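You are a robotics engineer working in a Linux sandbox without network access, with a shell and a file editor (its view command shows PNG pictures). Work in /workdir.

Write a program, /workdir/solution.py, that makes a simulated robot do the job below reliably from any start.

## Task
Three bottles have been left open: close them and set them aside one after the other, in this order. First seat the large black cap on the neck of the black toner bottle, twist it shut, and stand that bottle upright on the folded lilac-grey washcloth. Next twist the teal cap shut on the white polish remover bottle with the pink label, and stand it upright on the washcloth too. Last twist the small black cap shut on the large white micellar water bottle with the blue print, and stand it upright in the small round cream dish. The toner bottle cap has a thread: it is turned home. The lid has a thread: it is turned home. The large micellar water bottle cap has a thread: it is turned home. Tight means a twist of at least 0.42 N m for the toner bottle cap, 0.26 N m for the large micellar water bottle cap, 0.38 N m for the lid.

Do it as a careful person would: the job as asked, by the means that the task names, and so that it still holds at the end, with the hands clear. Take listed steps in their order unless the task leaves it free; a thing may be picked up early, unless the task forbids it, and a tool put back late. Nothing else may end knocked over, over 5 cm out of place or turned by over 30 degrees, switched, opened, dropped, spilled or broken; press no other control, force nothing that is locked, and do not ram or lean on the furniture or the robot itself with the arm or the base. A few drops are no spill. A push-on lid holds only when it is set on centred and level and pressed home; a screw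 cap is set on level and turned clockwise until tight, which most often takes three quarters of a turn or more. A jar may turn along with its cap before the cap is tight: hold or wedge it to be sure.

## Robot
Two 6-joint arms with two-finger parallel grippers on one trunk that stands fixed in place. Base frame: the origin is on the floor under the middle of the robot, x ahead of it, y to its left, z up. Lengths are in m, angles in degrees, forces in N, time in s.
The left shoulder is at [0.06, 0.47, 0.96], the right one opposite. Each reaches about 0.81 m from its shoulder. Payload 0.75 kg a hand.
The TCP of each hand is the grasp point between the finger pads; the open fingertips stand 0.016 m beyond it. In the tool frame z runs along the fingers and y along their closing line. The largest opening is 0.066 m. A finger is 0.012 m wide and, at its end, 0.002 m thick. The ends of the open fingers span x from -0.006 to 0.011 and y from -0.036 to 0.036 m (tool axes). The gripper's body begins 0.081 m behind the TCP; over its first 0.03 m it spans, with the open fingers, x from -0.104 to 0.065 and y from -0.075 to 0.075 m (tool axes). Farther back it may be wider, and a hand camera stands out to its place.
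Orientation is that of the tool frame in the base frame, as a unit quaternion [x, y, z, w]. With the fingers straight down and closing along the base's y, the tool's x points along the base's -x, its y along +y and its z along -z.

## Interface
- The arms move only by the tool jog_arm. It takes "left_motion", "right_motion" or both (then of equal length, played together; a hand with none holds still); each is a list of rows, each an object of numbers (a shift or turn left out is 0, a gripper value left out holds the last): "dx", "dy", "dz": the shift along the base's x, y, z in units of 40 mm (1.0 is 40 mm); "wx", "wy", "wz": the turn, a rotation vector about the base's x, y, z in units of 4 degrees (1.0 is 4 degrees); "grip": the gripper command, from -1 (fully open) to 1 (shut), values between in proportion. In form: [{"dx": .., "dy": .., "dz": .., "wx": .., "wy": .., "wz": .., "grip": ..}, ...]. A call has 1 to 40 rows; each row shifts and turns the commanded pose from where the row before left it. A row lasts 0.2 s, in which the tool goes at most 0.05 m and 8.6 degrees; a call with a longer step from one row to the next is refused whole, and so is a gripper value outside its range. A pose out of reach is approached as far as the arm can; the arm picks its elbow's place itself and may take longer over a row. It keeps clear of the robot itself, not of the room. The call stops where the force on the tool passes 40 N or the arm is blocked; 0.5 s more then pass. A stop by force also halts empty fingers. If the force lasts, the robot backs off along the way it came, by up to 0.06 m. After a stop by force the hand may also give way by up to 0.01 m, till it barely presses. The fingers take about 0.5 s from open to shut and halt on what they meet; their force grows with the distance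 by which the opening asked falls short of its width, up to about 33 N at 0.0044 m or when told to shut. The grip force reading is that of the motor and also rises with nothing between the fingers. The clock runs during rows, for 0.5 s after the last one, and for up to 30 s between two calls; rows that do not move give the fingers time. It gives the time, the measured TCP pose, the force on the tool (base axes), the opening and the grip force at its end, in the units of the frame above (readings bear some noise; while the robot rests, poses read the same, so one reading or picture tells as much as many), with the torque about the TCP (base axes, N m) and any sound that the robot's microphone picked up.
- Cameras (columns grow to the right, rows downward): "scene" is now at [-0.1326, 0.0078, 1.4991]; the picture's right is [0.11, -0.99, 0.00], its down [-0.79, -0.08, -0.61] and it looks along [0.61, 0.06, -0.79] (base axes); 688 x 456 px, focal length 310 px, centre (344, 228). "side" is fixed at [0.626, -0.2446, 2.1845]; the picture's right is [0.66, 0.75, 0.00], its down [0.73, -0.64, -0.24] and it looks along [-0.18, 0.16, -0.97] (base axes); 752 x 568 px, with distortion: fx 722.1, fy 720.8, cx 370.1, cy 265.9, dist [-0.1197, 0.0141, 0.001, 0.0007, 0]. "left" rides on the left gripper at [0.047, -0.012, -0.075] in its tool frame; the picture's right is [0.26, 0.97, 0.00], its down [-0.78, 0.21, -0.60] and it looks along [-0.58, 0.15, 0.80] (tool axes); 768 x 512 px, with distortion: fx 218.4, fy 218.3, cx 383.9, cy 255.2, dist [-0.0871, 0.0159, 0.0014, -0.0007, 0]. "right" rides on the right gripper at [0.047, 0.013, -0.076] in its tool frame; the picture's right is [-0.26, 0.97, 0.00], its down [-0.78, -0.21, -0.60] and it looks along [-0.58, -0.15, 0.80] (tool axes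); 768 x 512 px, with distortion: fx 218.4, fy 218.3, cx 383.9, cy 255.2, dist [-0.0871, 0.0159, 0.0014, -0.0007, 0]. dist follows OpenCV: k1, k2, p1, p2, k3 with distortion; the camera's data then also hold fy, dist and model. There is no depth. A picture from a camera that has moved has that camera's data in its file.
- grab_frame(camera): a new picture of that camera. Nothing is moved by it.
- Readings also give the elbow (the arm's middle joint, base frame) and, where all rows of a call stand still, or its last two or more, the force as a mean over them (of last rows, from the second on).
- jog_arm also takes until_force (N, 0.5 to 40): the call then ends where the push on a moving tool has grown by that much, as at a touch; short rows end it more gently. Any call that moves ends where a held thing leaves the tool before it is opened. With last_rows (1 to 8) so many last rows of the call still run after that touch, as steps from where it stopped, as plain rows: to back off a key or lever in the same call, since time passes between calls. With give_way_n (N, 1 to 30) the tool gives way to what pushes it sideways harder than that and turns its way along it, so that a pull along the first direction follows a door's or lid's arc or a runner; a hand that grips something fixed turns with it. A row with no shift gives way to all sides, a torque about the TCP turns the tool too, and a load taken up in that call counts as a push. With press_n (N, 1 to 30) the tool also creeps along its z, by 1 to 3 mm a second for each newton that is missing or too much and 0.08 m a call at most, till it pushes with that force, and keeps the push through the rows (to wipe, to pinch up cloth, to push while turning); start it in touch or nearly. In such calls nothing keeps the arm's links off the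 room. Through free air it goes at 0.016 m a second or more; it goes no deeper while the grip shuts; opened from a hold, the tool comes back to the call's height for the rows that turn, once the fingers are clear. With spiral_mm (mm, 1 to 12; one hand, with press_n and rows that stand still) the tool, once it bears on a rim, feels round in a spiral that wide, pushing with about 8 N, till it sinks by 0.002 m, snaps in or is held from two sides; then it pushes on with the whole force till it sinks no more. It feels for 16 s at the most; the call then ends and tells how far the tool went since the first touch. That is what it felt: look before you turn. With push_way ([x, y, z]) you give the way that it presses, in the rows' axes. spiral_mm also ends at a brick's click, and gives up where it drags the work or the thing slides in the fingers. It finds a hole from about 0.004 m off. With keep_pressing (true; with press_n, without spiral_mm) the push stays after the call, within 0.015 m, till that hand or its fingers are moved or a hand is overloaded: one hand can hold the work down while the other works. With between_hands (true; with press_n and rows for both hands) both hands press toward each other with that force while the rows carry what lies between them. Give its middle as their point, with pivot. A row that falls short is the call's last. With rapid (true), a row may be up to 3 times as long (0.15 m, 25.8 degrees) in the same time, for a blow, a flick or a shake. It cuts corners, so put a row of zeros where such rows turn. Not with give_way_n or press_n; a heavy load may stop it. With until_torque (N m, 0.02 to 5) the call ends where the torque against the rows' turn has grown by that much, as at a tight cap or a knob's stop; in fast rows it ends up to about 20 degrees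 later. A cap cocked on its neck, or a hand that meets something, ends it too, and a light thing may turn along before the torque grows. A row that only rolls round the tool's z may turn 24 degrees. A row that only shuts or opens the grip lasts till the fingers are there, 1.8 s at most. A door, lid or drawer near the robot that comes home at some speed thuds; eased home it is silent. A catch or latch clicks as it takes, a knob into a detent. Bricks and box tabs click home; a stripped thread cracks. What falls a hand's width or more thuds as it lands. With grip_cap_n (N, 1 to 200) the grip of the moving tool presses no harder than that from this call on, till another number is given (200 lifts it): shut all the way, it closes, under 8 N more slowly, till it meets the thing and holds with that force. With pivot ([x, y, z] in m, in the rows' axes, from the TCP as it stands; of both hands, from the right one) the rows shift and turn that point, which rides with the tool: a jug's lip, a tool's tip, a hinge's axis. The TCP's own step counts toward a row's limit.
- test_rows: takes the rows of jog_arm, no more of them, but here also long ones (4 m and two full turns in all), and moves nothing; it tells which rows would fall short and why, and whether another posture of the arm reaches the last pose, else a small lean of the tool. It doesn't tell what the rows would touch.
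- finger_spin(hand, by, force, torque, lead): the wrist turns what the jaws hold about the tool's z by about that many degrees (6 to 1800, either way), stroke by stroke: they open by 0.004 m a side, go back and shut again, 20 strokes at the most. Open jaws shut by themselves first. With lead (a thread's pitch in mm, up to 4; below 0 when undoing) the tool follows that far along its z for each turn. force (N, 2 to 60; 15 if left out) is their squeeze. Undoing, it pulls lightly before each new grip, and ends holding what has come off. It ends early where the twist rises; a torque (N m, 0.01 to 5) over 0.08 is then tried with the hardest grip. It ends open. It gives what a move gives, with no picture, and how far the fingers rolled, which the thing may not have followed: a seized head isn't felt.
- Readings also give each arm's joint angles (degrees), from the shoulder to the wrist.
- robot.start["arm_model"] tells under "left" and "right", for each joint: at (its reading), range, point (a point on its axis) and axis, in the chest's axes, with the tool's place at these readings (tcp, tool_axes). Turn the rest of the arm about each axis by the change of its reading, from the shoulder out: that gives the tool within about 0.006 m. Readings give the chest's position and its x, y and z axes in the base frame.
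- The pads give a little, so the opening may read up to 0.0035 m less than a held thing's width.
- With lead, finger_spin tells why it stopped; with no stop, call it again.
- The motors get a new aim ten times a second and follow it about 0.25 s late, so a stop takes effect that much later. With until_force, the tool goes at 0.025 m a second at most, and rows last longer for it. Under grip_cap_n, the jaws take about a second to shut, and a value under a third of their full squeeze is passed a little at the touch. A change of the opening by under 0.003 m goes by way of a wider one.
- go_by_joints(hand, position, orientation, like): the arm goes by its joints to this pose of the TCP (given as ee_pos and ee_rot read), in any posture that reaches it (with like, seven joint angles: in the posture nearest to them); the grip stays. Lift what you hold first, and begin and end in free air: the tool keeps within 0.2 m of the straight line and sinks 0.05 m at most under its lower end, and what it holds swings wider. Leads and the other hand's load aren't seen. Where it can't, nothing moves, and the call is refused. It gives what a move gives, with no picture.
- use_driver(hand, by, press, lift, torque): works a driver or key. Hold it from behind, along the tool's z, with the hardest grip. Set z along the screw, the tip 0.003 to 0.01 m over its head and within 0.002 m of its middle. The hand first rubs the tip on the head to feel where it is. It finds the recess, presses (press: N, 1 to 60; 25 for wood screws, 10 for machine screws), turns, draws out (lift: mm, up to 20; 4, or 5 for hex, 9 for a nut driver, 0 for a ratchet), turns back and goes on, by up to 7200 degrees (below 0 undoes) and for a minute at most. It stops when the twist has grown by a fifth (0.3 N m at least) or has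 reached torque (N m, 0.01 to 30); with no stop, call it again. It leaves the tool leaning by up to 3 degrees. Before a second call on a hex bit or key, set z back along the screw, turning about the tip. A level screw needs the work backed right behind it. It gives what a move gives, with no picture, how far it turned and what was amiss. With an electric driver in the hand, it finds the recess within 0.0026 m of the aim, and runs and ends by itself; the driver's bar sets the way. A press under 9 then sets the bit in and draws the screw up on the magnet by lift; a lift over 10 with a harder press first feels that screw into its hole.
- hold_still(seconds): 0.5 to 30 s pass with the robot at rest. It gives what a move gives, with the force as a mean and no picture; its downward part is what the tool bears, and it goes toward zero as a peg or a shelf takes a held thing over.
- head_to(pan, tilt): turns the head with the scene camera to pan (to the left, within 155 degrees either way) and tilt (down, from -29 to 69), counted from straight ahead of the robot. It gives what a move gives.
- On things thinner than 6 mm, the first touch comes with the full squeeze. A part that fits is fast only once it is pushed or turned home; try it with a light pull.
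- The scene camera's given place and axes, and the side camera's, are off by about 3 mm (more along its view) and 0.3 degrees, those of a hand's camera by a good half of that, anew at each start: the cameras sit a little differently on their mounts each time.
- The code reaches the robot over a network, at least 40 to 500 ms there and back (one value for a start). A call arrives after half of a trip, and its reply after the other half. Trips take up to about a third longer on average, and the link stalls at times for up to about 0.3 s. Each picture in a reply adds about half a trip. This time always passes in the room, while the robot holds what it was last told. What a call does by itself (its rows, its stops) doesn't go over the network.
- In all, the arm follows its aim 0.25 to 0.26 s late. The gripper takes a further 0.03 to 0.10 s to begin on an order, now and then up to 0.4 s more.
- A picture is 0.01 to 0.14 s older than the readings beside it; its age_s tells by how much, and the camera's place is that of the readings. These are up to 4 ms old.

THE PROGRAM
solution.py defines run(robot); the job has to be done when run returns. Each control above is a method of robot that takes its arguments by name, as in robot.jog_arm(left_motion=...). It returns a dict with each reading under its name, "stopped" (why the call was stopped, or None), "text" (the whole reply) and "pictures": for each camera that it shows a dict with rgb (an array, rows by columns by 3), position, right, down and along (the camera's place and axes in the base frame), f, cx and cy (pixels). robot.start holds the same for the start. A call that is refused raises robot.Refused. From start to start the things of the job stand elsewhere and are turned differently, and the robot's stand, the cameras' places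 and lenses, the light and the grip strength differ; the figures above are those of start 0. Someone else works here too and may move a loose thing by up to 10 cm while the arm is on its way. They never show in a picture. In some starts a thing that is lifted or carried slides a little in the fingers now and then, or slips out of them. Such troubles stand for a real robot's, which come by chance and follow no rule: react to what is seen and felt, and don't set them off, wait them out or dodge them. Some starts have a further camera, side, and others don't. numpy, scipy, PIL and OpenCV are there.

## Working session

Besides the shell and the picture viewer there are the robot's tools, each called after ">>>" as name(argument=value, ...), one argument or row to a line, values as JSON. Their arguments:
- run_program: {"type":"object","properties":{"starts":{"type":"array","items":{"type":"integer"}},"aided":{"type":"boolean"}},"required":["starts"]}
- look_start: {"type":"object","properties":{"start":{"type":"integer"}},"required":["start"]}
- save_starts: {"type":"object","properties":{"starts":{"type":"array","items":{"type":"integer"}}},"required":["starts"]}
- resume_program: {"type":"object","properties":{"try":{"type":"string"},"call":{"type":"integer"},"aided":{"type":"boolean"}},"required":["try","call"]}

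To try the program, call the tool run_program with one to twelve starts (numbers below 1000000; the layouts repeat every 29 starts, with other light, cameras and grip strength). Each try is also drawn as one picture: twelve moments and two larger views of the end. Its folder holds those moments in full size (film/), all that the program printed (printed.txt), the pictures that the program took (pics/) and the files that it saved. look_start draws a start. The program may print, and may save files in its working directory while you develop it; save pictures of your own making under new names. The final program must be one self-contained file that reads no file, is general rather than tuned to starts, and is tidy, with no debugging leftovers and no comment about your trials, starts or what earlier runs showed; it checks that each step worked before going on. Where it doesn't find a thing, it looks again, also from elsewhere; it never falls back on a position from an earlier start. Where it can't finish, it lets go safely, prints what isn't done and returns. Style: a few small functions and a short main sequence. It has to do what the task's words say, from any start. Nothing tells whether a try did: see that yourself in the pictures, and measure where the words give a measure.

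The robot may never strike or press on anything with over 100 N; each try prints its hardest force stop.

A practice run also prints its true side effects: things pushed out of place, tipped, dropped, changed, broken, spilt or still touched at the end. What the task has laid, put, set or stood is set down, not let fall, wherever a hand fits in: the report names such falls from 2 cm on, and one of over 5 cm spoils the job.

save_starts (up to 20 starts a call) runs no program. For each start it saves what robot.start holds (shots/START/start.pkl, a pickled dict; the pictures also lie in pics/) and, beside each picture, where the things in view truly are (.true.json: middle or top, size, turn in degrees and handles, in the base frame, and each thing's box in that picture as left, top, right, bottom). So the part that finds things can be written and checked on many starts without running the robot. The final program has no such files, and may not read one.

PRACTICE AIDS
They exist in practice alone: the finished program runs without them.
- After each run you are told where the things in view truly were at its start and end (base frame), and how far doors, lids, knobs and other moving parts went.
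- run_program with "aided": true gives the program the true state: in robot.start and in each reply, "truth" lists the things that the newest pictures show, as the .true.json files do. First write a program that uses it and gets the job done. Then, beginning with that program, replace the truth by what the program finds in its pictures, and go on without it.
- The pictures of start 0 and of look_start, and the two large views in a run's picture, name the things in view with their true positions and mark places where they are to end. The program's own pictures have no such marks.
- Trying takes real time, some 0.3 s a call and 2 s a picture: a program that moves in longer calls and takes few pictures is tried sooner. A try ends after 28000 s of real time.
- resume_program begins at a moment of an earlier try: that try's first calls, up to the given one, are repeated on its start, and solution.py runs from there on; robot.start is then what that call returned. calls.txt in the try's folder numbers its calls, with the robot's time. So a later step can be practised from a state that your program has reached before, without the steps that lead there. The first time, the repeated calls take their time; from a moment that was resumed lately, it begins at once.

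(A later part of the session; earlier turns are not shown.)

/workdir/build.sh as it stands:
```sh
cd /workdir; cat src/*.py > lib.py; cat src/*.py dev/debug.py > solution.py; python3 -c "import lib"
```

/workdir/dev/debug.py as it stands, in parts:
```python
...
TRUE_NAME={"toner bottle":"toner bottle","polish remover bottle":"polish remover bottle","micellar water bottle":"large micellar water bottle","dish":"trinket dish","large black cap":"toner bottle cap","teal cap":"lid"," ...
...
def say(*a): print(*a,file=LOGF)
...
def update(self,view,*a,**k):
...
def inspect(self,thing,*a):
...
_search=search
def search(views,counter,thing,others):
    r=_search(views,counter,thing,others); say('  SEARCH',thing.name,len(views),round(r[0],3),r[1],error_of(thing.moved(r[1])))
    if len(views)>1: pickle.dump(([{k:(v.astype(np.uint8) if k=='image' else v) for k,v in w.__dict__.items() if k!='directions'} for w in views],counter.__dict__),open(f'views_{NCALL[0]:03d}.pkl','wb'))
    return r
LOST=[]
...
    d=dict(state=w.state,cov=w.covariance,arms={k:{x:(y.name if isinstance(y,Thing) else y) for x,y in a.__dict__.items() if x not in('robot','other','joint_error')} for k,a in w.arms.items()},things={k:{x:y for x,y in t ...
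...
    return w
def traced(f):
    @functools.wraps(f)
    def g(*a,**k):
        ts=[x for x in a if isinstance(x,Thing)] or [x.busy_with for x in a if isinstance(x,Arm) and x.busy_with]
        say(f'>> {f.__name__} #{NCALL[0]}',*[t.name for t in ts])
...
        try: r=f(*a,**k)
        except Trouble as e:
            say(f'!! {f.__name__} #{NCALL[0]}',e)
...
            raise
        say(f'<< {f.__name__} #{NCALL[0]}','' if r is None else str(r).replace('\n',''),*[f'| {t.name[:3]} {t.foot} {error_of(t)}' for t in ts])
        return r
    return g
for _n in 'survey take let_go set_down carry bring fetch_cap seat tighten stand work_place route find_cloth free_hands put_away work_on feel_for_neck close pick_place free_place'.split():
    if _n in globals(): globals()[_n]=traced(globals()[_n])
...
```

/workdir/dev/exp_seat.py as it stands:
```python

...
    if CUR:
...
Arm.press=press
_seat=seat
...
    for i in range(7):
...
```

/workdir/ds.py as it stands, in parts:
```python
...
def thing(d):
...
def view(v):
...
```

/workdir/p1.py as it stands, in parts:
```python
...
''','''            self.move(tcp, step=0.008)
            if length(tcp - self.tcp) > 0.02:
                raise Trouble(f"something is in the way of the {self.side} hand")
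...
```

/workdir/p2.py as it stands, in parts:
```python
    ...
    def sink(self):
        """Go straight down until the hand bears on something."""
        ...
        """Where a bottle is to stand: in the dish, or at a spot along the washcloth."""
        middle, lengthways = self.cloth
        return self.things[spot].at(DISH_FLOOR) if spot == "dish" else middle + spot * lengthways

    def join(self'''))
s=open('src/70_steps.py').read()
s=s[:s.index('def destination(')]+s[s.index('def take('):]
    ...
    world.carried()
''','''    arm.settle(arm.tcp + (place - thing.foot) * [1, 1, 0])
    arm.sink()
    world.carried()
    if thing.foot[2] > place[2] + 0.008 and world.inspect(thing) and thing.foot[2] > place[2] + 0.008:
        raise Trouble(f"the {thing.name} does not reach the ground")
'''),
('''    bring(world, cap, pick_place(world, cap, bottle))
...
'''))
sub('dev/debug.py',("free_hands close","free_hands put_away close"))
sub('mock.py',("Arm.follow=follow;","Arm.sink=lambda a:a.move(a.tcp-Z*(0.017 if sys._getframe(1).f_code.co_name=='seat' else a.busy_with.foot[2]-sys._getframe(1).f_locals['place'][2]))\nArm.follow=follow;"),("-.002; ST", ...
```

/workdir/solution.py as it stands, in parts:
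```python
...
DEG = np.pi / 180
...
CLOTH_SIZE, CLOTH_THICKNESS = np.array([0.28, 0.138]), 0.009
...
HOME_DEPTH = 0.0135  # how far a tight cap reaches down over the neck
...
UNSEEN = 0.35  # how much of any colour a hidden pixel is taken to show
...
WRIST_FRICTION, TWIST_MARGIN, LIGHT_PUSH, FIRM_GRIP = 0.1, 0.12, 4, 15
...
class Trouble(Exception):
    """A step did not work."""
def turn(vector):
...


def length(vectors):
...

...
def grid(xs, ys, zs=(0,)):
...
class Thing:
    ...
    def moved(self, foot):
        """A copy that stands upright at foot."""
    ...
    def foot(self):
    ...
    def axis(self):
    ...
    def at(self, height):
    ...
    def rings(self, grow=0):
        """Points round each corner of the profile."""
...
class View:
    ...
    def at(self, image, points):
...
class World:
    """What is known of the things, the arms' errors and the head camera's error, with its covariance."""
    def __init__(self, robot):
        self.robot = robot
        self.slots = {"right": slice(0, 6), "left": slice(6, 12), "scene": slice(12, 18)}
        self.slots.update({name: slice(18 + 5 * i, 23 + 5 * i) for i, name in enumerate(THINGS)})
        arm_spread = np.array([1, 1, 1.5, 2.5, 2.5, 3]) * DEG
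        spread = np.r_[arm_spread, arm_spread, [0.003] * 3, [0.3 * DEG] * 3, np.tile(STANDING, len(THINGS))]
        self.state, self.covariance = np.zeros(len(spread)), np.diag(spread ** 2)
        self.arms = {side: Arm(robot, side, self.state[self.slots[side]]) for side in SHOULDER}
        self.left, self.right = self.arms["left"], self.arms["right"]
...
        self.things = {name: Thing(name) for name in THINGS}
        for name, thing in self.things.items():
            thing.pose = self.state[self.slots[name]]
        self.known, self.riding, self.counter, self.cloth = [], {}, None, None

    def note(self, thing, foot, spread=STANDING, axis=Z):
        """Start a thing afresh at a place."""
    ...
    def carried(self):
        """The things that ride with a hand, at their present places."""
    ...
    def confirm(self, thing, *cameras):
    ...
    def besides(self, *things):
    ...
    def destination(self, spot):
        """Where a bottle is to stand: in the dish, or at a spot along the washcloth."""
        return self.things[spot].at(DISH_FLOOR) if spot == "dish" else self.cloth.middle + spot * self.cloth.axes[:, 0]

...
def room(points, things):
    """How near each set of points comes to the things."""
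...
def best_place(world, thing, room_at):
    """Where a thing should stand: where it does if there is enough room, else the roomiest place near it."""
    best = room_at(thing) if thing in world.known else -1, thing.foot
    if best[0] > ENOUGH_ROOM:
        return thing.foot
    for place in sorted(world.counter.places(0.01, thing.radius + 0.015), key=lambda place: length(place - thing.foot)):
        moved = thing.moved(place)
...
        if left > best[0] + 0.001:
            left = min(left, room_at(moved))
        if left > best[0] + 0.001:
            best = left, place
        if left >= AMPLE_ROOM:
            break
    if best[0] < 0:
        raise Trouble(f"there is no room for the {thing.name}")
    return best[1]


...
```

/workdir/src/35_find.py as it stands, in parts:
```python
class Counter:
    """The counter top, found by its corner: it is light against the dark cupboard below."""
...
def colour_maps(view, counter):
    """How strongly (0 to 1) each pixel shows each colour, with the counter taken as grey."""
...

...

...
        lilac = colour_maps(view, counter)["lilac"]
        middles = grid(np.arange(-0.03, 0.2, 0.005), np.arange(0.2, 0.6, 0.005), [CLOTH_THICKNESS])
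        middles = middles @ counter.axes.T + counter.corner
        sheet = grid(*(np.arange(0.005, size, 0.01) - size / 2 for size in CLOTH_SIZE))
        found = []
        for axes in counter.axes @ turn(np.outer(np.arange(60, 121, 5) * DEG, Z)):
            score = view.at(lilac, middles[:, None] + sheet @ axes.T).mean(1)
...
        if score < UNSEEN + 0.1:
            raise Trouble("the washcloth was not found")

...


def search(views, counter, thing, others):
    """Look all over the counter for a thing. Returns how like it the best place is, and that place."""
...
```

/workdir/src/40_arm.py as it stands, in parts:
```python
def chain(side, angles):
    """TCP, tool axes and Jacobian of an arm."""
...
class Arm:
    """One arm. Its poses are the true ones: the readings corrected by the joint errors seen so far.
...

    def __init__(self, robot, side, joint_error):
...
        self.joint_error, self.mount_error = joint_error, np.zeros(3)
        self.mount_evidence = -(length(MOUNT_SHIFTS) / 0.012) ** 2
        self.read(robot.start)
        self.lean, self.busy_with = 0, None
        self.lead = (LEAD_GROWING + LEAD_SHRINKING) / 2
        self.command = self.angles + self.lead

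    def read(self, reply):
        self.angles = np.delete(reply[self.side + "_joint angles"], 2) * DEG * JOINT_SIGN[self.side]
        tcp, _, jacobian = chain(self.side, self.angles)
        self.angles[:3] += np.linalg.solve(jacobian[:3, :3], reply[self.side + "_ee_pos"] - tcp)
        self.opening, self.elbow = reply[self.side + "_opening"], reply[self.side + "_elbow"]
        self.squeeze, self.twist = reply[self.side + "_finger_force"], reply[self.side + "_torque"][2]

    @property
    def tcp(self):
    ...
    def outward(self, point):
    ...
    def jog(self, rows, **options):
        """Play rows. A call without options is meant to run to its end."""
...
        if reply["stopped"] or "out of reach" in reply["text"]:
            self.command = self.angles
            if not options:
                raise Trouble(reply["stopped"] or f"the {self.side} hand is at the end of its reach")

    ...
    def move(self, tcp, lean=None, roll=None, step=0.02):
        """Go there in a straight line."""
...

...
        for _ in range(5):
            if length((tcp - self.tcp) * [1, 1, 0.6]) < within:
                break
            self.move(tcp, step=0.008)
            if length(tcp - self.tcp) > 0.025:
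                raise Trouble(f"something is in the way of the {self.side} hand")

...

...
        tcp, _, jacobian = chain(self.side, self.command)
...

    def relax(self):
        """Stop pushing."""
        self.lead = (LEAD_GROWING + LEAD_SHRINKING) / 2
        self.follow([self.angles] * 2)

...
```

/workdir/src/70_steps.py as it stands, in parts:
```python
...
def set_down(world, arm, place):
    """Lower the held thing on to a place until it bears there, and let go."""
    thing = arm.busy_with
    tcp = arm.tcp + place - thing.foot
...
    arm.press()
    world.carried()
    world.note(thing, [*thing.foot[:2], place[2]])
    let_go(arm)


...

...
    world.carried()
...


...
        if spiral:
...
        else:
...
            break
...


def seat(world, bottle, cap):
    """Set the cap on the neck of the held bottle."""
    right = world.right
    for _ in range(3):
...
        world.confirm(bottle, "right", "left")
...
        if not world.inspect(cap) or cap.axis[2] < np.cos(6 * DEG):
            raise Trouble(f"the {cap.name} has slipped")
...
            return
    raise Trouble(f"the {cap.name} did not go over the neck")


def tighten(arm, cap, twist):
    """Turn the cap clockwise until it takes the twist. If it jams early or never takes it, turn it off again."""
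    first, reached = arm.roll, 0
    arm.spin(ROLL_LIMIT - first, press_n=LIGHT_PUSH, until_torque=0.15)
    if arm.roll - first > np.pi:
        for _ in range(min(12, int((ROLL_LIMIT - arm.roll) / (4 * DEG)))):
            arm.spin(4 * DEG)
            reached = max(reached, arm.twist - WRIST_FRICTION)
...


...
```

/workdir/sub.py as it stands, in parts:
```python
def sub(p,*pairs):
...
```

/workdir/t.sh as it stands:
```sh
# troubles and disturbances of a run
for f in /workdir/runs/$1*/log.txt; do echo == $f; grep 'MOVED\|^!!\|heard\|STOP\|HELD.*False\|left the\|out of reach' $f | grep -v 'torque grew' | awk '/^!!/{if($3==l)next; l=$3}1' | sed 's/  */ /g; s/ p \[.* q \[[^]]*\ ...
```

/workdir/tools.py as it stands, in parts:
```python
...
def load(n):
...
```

```bash
cd /workdir && cat > p4.py <<'EOF'
from sub import sub
s=open('src/35_find.py').read()
s=s[:s.index('def find_cloth(')]+'''class Cloth:
    """The washcloth, found by its colour."""

    def __init__(self, view, counter):
        lilac = colour_maps(view, counter)["lilac"]
        middles = grid(np.arange(-0.03, 0.2, 0.005), np.arange(0.2, 0.6, 0.005), [CLOTH_THICKNESS])
        middles = middles @ counter.axes.T + counter.corner
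        sheet = grid(*(np.arange(0.005, size, 0.01) - size / 2 for size in CLOTH_SIZE))
        found = []
        for axes in counter.axes @ turn(np.outer(np.arange(60, 121, 5) * DEG, Z)):
            score = view.at(lilac, middles[:, None] + sheet @ axes.T).mean(1)
            found.append((score.max(), middles[score.argmax()], axes))
        score, self.middle, self.axes = max(found, key=lambda item: item[0])
        if score < UNSEEN + 0.1:
            raise Trouble("the washcloth was not found")

    def distance(self, point):
        return (np.abs((point - self.middle) @ self.axes)[:2] - CLOTH_SIZE / 2).max()


'''+s[s.index('def search('):]
open('src/35_find.py','w').write(s)
s=open('src/40_arm.py').read()
s=s[:s.index('    def press(')]+'''    def press(self, shift=0 * Z, **options):
        """Push down lightly for a moment, shifting sideways. That leaves the command at the height of the hand."""
        self.jog([{"dx": shift[0] / 0.04 / 12, "dy": shift[1] / 0.04 / 12}] * 12, press_n=LIGHT_PUSH, push_way=[0, 0, -1], **options)
        tcp, _, jacobian = chain(self.side, self.command)
        shift = np.r_[shift[:2], (chain(self.side, self.angles)[0] - tcp)[2]]
        self.command = self.command + np.linalg.inv(jacobian)[:, :3] @ shift

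'''+s[s.index('    def relax('):]
open('src/40_arm.py','w').write(s)
sub('40',('''    def __init__(self, robot, side, joint_error):
        self.robot, self.side = robot, side
''','''    def __init__(self, robot, side, joint_error):
        self.robot, self.side, self.other = robot, side, None
'''),
('''        reply = self.read(self.robot.jog_arm(**{self.side + "_motion": rows}, **options))
''','''        reply = self.robot.jog_arm(**{self.side + "_motion": rows}, **options)
        self.read(reply)
        self.other.read(reply)
'''),('''reply[self.side + "_torque"][2]
        return reply
''','''reply[self.side + "_torque"][2]
'''),
('''    def settle(self, tcp):
        """Go there, and repeat short moves until the TCP rests within a millimetre."""''','''    def settle(self, tcp, within=0.0015):
        """Go there, and repeat short moves until the TCP rests near enough."""'''),
('[1, 1, 0.6]) < 0.001:','[1, 1, 0.6]) < within:'),('self.tcp) > 0.02:','self.tcp) > 0.025:'))
sub('50',('''self.arms["left"], self.arms["right"]
''','''self.arms["left"], self.arms["right"]
        self.left.other, self.right.other = self.right, self.left
'''),('''        middle, lengthways = self.cloth
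''',''),('middle + spot * lengthways','self.cloth.middle + spot * self.cloth.axes[:, 0]'))
sub('60',('''        left = room(moved.rings(), world.besides(thing))
''','''        left = min(room(moved.rings(), world.besides(thing)), world.cloth.distance(place) - thing.radius - 0.01)
'''))
s=open('src/70_steps.py').read().replace('find_cloth','Cloth')
s=s[:s.index('def seat(')]+'''def way_to_neck(world, bottle, cap):
    """The way from the held cap's edge to the bottle's mouth. It points up once the cap is over the neck."""
    world.carried()
    return bottle.at(bottle.mouth) - cap.foot


def feel_for_neck(world, bottle, cap):
    """Press the cap down, and slide it about on the rim until it sinks. Tells whether it sits on the thread."""
    for spiral in (False, False, False, True, False):
        if spiral:
            world.right.press(spiral_mm=3)
        else:
            world.right.press(way_to_neck(world, bottle, cap))
        *aside, depth = way_to_neck(world, bottle, cap)
        if depth > 0.006 or length(aside) > 0.008:
            break
    return 0.006 < depth < HOME_DEPTH + 0.003 and length(aside) < 0.006


def seat(world, bottle, cap):
    """Set the cap on the neck of the held bottle."""
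    right = world.right
    for _ in range(3):
        world.note(bottle, bottle.foot, [0.002, 0.002, 0.0005, DEG, DEG], bottle.axis)
        right.move(right.tcp + (way_to_neck(world, bottle, cap)[2] + 0.022) * Z, step=0.008)
        world.confirm(bottle, "right", "left")
        right.move(right.tcp + way_to_neck(world, bottle, cap) + 0.018 * Z, step=0.008)
        if not world.inspect(cap) or cap.axis[2] < np.cos(6 * DEG):
            raise Trouble(f"the {cap.name} has slipped")
        right.settle(right.tcp + way_to_neck(world, bottle, cap) + 0.005 * Z)
        if feel_for_neck(world, bottle, cap):
            return
    raise Trouble(f"the {cap.name} did not go over the neck")


'''+s[s.index('def tighten('):]
open('src/70_steps.py','w').write(s)
sub('70',('''    arm.settle(arm.tcp + (place - thing.foot) * [1, 1, 0])
    arm.sink()
    world.carried()
    if thing.foot[2] > place[2] + 0.008 and world.inspect(thing) and thing.foot[2] > place[2] + 0.008:
        raise Trouble(f"the {thing.name} does not reach the ground")
''','''    tcp = arm.tcp + place - thing.foot
    arm.settle([*tcp[:2], arm.tcp[2]], 0.003)
    arm.settle(tcp + 0.006 * Z, 0.0025)
    arm.press()
    world.carried()
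'''))
sub('dev/debug.py',("        say(f'>> {f.__name__} #{NCALL[0]}',*[t.name for t in ts])\n","""        say(f'>> {f.__name__} #{NCALL[0]}',*[t.name for t in ts])
        if f.__name__ in ('seat','stand','work_on','free_hands'): save_world(a[0])
"""),("        except Trouble as e: say(f'!! {f.__name__} #{NCALL[0]}',e); raise\n","""        except Trouble as e:
            say(f'!! {f.__name__} #{NCALL[0]}',e)
            if f.__name__=='survey':
                LOST.append(1)
                if len(LOST)>1: raise RuntimeError('lost')
            raise
"""),("def traced(f):","""LOST=[]
def save_world(w):
    d=dict(state=w.state,cov=w.covariance,arms={k:{x:(y.name if isinstance(y,Thing) else y) for x,y in a.__dict__.items() if x not in('robot','other','joint_error')} for k,a in w.arms.items()},things={k:{x:y for x,y in t.__dict__.items() if x!='pose'} for k,t in w.things.items()},known=[t.name for t in w.known],riding={t.name:(r[0].side,*r[1:]) for t,r in w.riding.items()},counter=w.counter.__dict__,cloth=w.cloth and w.cloth.__dict__)
    pickle.dump(d,open(f'world_{NCALL[0]:03d}.pkl','wb'))
def load_world(robot,path):
    d=pickle.load(open(path,'rb')); w=World(robot); w.state[:]=d['state']; w.covariance=d['cov']
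    w.things={k:w.things[k] for k in d['things']}
    for k,v in d['things'].items(): w.things[k].__dict__.update(v)
    for k,v in d['arms'].items(): w.arms[k].__dict__.update(v); w.arms[k].busy_with=w.things.get(v['busy_with'])
    w.known=[w.things[k] for k in d['known']]; w.riding={w.things[k]:(w.arms[r[0]],*r[1:]) for k,r in d['riding'].items()}
    w.counter=Counter.__new__(Counter); w.counter.__dict__.update(d['counter']); w.cloth=Cloth.__new__(Cloth); w.cloth.__dict__.update(d['cloth'] or {})
    return w
def traced(f):"""),("free_hands put_away close","free_hands put_away work_on feel_for_neck close"))
open('dev/exp_seat.py','w').write('''
rng=np.random.default_rng(1); BIAS=np.zeros(3); _way=way_to_neck; CUR=[]
def way_to_neck(w,b,c): return _way(w,b,c)+BIAS
_press=Arm.press
def press(self,*a,**k):
    _press(self,*a,**k)
    if CUR:
        w,b,c,out=CUR; d=-_way(w,b,c)*1e3; r=self.outward(b.foot)
        out.append(f"{'S' if k else 'p'}({d@r:.1f} {d@np.cross(Z,r):.1f} {-d[2]:.0f})")
Arm.press=press
_seat=seat
def seat(w,b,c):
    _seat(w,b,c); R=w.right; r=R.outward(b.foot)
    for i in range(7):
        R.move(R.tcp+(_way(w,b,c)[2]+.018)*Z,step=.008); w.note(b,b.foot,[0.002, 0.002, 0.0005, DEG, DEG],b.axis); w.inspect(c)
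        e=rng.normal(0,1.3,2); BIAS[:]=(e[0]*r+e[1]*np.cross(Z,r))/1e3
        R.settle(R.tcp+way_to_neck(w,b,c)+.005*Z); d=-_way(w,b,c)*1e3; CUR[:]=w,b,c,[]
        ok=feel_for_neck(w,b,c); print(c.name[:3],e.round(1),f'({d@r:.1f} {d@np.cross(Z,r):.1f})',*CUR[3],ok,TRUTH[TRUE_NAME[c.name]]['tilt']); CUR.clear(); BIAS[:]=0
    if not ok: _seat(w,b,c)
''')
EOF
python3 p4.py && sh build.sh && cat dev/exp_seat.py >> solution.py
```

```text
(no output)
```

>>> run_program(
  starts=[4,8],
  aided=true,
)

```text
start 4: the program ran to its end; ended at 2090 s after 1122 calls; force stops 0; side effects: none; picture: runs/023_start4/film.png
truly, at the start (base frame, m): toner bottle middle [0.317, -0.163, 0.898], turned 54.0 degrees; washcloth middle [0.554, 0.141, 0.825], its own corners [[0.618, 0.286, 0.823], [0.403, 0.107, 0.823], [0.405, 0.1, 0.829], [0.62, 0.28, 0.829]], 53% lying open; polish remover bottle middle [0.461, -0.198, 0.886], turned 0.0 degrees; large micellar water bottle middle [0.501, -0.285, 0.887], turned -134.0 degrees; trinket dish middle [0.388, -0.001, 0.837], turned 81.0 degrees; lid middle [0.311, -0.071, 0.829], turned -135.0 degrees; toner bottle cap middle [0.269, -0.113, 0.84], turned -135.0 degrees; large micellar water bottle cap middle [0.361, -0.106, 0.829], turned -135.0 degrees; door knob middle [0.534, -0.626, 0.977], turned to -0.0 degrees (shut 0.0, open 50.0)
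truly, at the end (base frame, m): toner bottle middle [0.611, 0.185, 0.906], turned 95.0 degrees; washcloth middle [0.555, 0.141, 0.825], its own corners [[0.618, 0.286, 0.823], [0.404, 0.107, 0.823], [0.407, 0.101, 0.829], [0.62, 0.28, 0.829]], 52% lying open; polish remover bottle middle [0.545, 0.127, 0.895], turned 3.0 degrees; large micellar water bottle middle [0.389, -0.005, 0.892], turned -102.0 degrees; trinket dish middle [0.388, -0.001, 0.837], turned 81.0 degrees; toner bottle cap middle [0.611, 0.185, 0.99], turned 129.0 degrees; lid middle [0.545, 0.126, 0.956], turned -64.0 degrees; large micellar water bottle cap middle [0.389, -0.005, 0.954], turned 127.0 degrees; door knob middle [0.534, -0.626, 0.977], turned to -0.0 degrees (shut 0.0, open 50.0); fitness watch middle [0.657, 0.835, 0.829], turned -75.0 degrees
truly, parts that move: door knob turns from 0 (shut) to 50 (open) degrees: -0 at the start, -0 to -0 on the way, -0 at the end; cold tap turns from 0 (shut) to 120 (open) degrees: 0 at the start, 0 to 0 on the way, 0 at the end; hot tap turns from 0 (shut) to 120 (open) degrees: 0 at the start, 0 to 0 on the way, 0 at the end; floss box lid turns from 0 (shut) to 110 (open) degrees: -0 at the start, -0 to -0 on the way, -0 at the end; bronzer compact lid turns from 0 (shut) to 110 (open) degrees: -0 at the start, -0 to -0 on the way, -0 at the end
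 -1.9 8) True 2
Trouble: the large black cap did not screw home
lar [ 1.2 -0. ] (2.2 -0.3) p(2.0 -0.4 11) True 0
lar [-1.6 -0.4] (-0.9 0.3) p(-0.9 -1.0 11) True 0
lar [0.1 0.4] (0.2 0.3) p(1.7 -0.1 7) True 5
lar [-1.3 -1.4] (-0.3 -1.2) p(0.0 -1.5 6) p(-0.3 -1.3 6) True 7
lar [ 0.3 -0.6] (1.2 -1.2) p(0.9 -0.8 6) p(0.9 -0.6 6) p(0.8 -0.5 6) S(3.5 0.8 7) True 1
lar [0.3 1. ] (0.5 0.9) p(0.3 0.6 6) True 1
lar [-2.1  0.3] (-2.0 0.1) p(-2.9 0.2 16) True 0
Trouble: the large black cap did not screw home
lar [ 1.6 -0.4] (2.6 -0.1) p(2.5 0.0 7) True 2
lar [-1.1  1. ] (-0.8 1.6) p(-0.0 0.9 15) True 1
lar [0.3 1.2] (0.8 2.1) p(0.7 0.2 8) True 0
lar [-0.4 -1.9] (-0.1 -2.1) p(0.4 -1.0 6) True 1
lar [-0.1 -0.6] (0.5 -0.2) p(-0.3 -0.4 7) True 1
lar [1.  0.3] (0.9 0.3) p(0.6 0.1 7) True 1
lar [-2.1 -1.6] (-2.8 -1.6) p(-1.6 -0.9 15) True 2
Trouble: the large black cap did not screw home
lar [1.1 0.9] (-0.0 1.1) p(3.5 0.1 12) True 7
lar [-0.8 -0. ] (-0.6 -0.3) p(-1.8 -0.3 12) True 5
lar [0.6 0.6] (0.7 0.2) p(-0.0 0.4 9) True 6
lar [1.1 0.3] (1.3 -0.5) p(2.4 -0.6 10) True 1
lar [-0.1 -0.3] (-0.8 -0.6) p(-0.5 1.1 10) True 1
lar [ 1.4 -2.9] (1.1 -3.9) p(2.1 -0.6 16) True 1
lar [-0.2  0. ] (-0.3 -0.9) p(2.3 0.7 10) True 1
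tea [-1.9  0.4] (-0.3 0.5) p(2.8 0.6 -1) p(-2.5 0.5 6) p(-2.2 0.6 11) True 1
tea [-0.8  1.1] (-0.4 1.2) p(-1.1 0.9 -2) p(0.4 0.5 0) p(0.2 0.6 0) S(0.0 -0.7 0) p(0.5 0.2 0) False 1
tea [-0.2  0.9] (-0.5 2.1) p(-0.0 1.9 0) p(-0.3 1.4 0) p(-0.5 0.4 11) True 1
tea [1.6 0.5] (0.9 0.8) p(2.1 0.1 -2) p(2.4 -0.2 11) True 1
tea [-1.1 -2. ] (-2.1 -2.0) p(0.7 -2.3 -2) p(-0.0 -2.2 0) p(-0.8 -2.2 0) S(-1.8 -3.2 1) p(-1.7 -3.9 1) False 3
tea [ 2.3 -0.1] (1.8 0.3) p(4.8 0.3 0) p(4.5 0.3 0) p(2.7 0.5 0) S(1.0 1.2 12) True 0
tea [-0.9  0.2] (-1.4 -0.0) p(1.5 0.3 1) p(1.6 0.6 1) p(1.1 0.7 1) S(-3.9 0.4 12) True 3
sma [-0.2  1.1] (1.0 0.9) p(0.9 0.8 -1) p(0.4 0.9 -1) p(-0.5 0.8 -1) S(0.0 0.4 0) p(0.8 1.5 -0) False 4
sma [0. 0.] (-0.2 -0.4) p(0.7 -0.9 -0) p(0.7 -0.8 -0) p(0.4 -0.6 -0) S(0.5 1.0 -0) p(0.3 1.1 -0) False 2
sma [-0.9  0.6] (-1.6 0.4) p(-0.4 -0.0 -1) p(-0.3 0.1 -1) p(-0.7 0.6 -0) S(0.3 -0.1 0) p(-0.1 -0.1 0) False 5
sma [-1.3  0.9] (-1.2 2.1) p(-0.3 1.6 -1) p(-0.4 1.2 -1) p(-0.7 0.8 -1) S(0.2 0.8 -1) p(0.5 0.6 -0) False 3
sma [ 2. -2.] (2.1 -1.8) p(2.7 -2.3 -2) p(2.1 -2.3 -2) p(1.8 -2.2 -2) S(0.6 -1.7 9) True 1
sma [-3.2  0.8] (-2.8 -0.3) p(-2.5 0.3 -1) p(-3.0 0.8 -1) p(-3.2 1.2 -1) S(-3.8 1.3 -1) p(-3.6 1.2 -0) False 3
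sma [ 3.3 -1.3] (2.2 -1.6) p(2.8 -1.2 9) True 1

start 8: the program ran to its end; ended at 1138 s after 494 calls; force stops 0; side effects: none; picture: runs/023_start8/film.png
truly, at the start (base frame, m): toner bottle middle [0.395, -0.177, 0.898], turned 46.0 degrees; washcloth middle [0.589, 0.177, 0.825], its own corners [[0.654, 0.322, 0.823], [0.438, 0.142, 0.823], [0.441, 0.136, 0.829], [0.656, 0.316, 0.829]], 53% lying open; polish remover bottle middle [0.505, -0.167, 0.886], turned -95.0 degrees; large micellar water bottle middle [0.482, -0.274, 0.887], turned 37.0 degrees; trinket dish middle [0.473, -0.012, 0.837], turned 143.0 degrees; toner bottle cap middle [0.304, -0.078, 0.84], turned -135.0 degrees; lid middle [0.346, -0.035, 0.829], turned -135.0 degrees; large micellar water bottle cap middle [0.396, -0.071, 0.829], turned -135.0 degrees; door knob middle [0.57, -0.591, 0.977], turned to -0.0 degrees (shut 0.0, open 50.0)
truly, at the end (base frame, m): toner bottle middle [0.65, 0.213, 0.906], turned 85.0 degrees; washcloth middle [0.589, 0.177, 0.825], its own corners [[0.654, 0.322, 0.823], [0.438, 0.142, 0.823], [0.441, 0.136, 0.829], [0.656, 0.316, 0.829]], 53% lying open; polish remover bottle middle [0.59, 0.171, 0.895], turned -54.0 degrees; large micellar water bottle middle [0.472, -0.013, 0.892], turned 65.0 degrees; trinket dish middle [0.473, -0.012, 0.837], turned 143.0 degrees; toner bottle cap middle [0.65, 0.214, 0.99], turned 155.0 degrees; lid middle [0.59, 0.17, 0.956], turned 111.0 degrees; door knob middle [0.57, -0.591, 0.977], turned to -0.0 degrees (shut 0.0, open 50.0); large micellar water bottle cap middle [0.472, -0.013, 0.954], turned 101.0 degrees
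truly, parts that move: door knob turns from 0 (shut) to 50 (open) degrees: -0 at the start, -0 to -0 on the way, -0 at the end; cold tap turns from 0 (shut) to 120 (open) degrees: 0 at the start, 0 to 0 on the way, 0 at the end; hot tap turns from 0 (shut) to 120 (open) degrees: 0 at the start, 0 to 0 on the way, 0 at the end; floss box lid turns from 0 (shut) to 110 (open) degrees: -0 at the start, -0 to -0 on the way, -0 at the end; bronzer compact lid turns from 0 (shut) to 110 (open) degrees: -0 at the start, -0 to -0 on the way, -0 at the end; latch bolt slides from 0 (shut) to 13 (open) mm: -0 at the start, -0 to -0 on the way, -0 at the end
lar [0.4 1.1] (0.6 3.6) p(2.0 0.3 0) p(1.6 -0.5 4) p(0.2 -0.6 8) True 0
lar [ 0.4 -1.7] (1.1 -1.8) p(0.7 -0.1 -4) p(1.2 0.3 -1) p(0.8 0.2 2) S(0.7 0.8 9) True 1
lar [1.2 0.6] (0.4 -1.1) p(2.5 1.6 7) True 1
lar [-0.7  0.8] (-1.6 0.7) p(-0.7 0.8 9) True 1
lar [0.5 0.4] (1.2 -0.1) p(-0.3 0.6 8) True 1
lar [0.  0.7] (0.4 1.0) p(-0.9 0.7 8) True 1
lar [-1.  -0.2] (-0.1 0.1) p(-1.3 1.1 8) True 2
tea [-0.6  0.8] (0.4 -0.1) p(0.6 -0.2 11) True 1
tea [ 0.1 -0.4] (0.3 -1.3) p(-0.2 -1.0 1) p(-0.2 -0.7 1) p(0.8 -0.3 1) S(5.6 -0.1 12) True 0
tea [-1.  -0.3] (-1.1 0.2) p(-0.3 0.4 1) p(-0.5 0.4 13) True 0
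tea [ 0.  -0.4] (1.3 -0.5) p(1.6 -0.9 1) p(0.5 -1.2 2) p(0.0 -1.2 2) S(5.2 -0.4 13) True 1
tea [1.7 1.3] (1.0 1.9) p(2.6 1.5 1) p(2.1 1.6 1) p(1.6 1.2 1) S(-2.7 0.9 12) True 0
tea [-3.5 -2.5] (-4.5 -2.1) p(-1.7 -2.4 1) p(-1.6 -2.5 1) p(-2.1 -2.5 1) S(-0.1 -0.1 1) p(-1.2 0.7 1) False 1
tea [-0.2 -0.5] (0.8 -0.1) p(2.7 0.1 1) p(1.8 0.3 1) p(-0.6 0.3 1) S(-2.3 0.1 13) True 1
sma [0.3 0.3] (1.6 1.5) p(-0.7 0.9 -2) p(-1.1 0.6 0) p(0.1 0.7 0) S(-0.8 1.9 11) True 1
sma [ 2.8 -1.4] (2.6 -2.0) p(2.6 -1.2 1) p(2.6 -1.1 1) p(3.0 -0.8 1) S(0.7 -0.2 12) True 0
sma [-0.5  2.7] (-0.1 3.3) p(-0.9 3.3 1) p(-0.7 3.3 1) p(-0.5 3.1 1) S(1.3 3.6 1) p(-0.0 4.1 1) False 1
sma [0.8 0.9] (1.7 0.9) p(1.9 -0.2 2) p(1.6 -0.1 2) p(1.1 0.4 2) S(-3.5 0.9 12) True 0
sma [-0.7 -2.1] (-2.5 -2.5) p(1.0 -2.3 1) p(1.1 -2.2 2) p(0.2 -2.3 2) S(-1.0 -3.9 1) p(-0.5 -4.0 1) False 1
sma [0.2 0.1] (-0.0 -0.4) p(1.7 1.1 12) True 0
sma [-1.6 -0.9] (-0.3 -0.7) p(-0.1 -0.1 1) p(-0.8 -0.0 1) p(-1.4 0.0 1) S(-1.9 -0.0 1) p(-1.9 -1.0 1) False 3
```

```bash
cd /workdir; sh t.sh 023
```

```text
== /workdir/runs/023_start4/log.txt
!! tighten #120 the large black cap did not screw home
!! tighten #228 the large black cap did not screw home
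!! tighten #326 the large black cap did not screw home
!! tighten #430 the large black cap did not screw home
!! tighten #531 the large black cap did not screw home
!! tighten #632 the large black cap did not screw home
#908 1639s R12 press_n=4 push_way=[0, 0, -1] spiral_mm=3 the right tool went since the first touch: [-0.0019, -0.0007, -0.0119] stopped in row 12 (right hand): it sank an
#918 1665s R12 press_n=4 push_way=[0, 0, -1] spiral_mm=3 the right tool went since the first touch: [-0.0031, -0.0039, -0.0105] stopped in row 12 (right hand): it sank an
== /workdir/runs/023_start8/log.txt
#75 161s R12 press_n=4 push_way=[0, 0, -1] spiral_mm=3 the right tool went since the first touch: [-0.0006, 0.0, -0.0061] stopped in row 12 (right hand): it sank and bear
#223 455s R12 press_n=4 push_way=[0, 0, -1] spiral_mm=3 the right tool went since the first touch: [0.0033, 0.0035, -0.0112] stopped in row 12 (right hand): it sank and b
#238 493s R12 press_n=4 push_way=[0, 0, -1] spiral_mm=3 the right tool went since the first touch: [0.0032, 0.0044, -0.0113] stopped in row 12 (right hand): it sank and b
#246 514s R12 press_n=4 push_way=[0, 0, -1] spiral_mm=3 the right tool went since the first touch: [-0.0028, -0.0036, -0.0115] stopped in row 12 (right hand): it sank and
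#267 576s R12 press_n=4 push_way=[0, 0, -1] spiral_mm=3 the right tool went since the first touch: [-0.0011, -0.0015, -0.0119] stopped in row 12 (right hand): it sank and
#378 804s R12 press_n=4 push_way=[0, 0, -1] spiral_mm=3 the right tool went since the first touch: [-0.0015, 0.0007, -0.0106] stopped in row 12 (right hand): it sank and 
#386 829s R12 press_n=4 push_way=[0, 0, -1] spiral_mm=3 the right tool went since the first touch: [-0.0023, -0.001, -0.0106] stopped in row 12 (right hand): it sank and 
#404 891s R12 press_n=4 push_way=[0, 0, -1] spiral_mm=3 the right tool went since the first touch: [-0.0039, -0.0029, -0.0103] stopped in row 12 (right hand): it sank and
```

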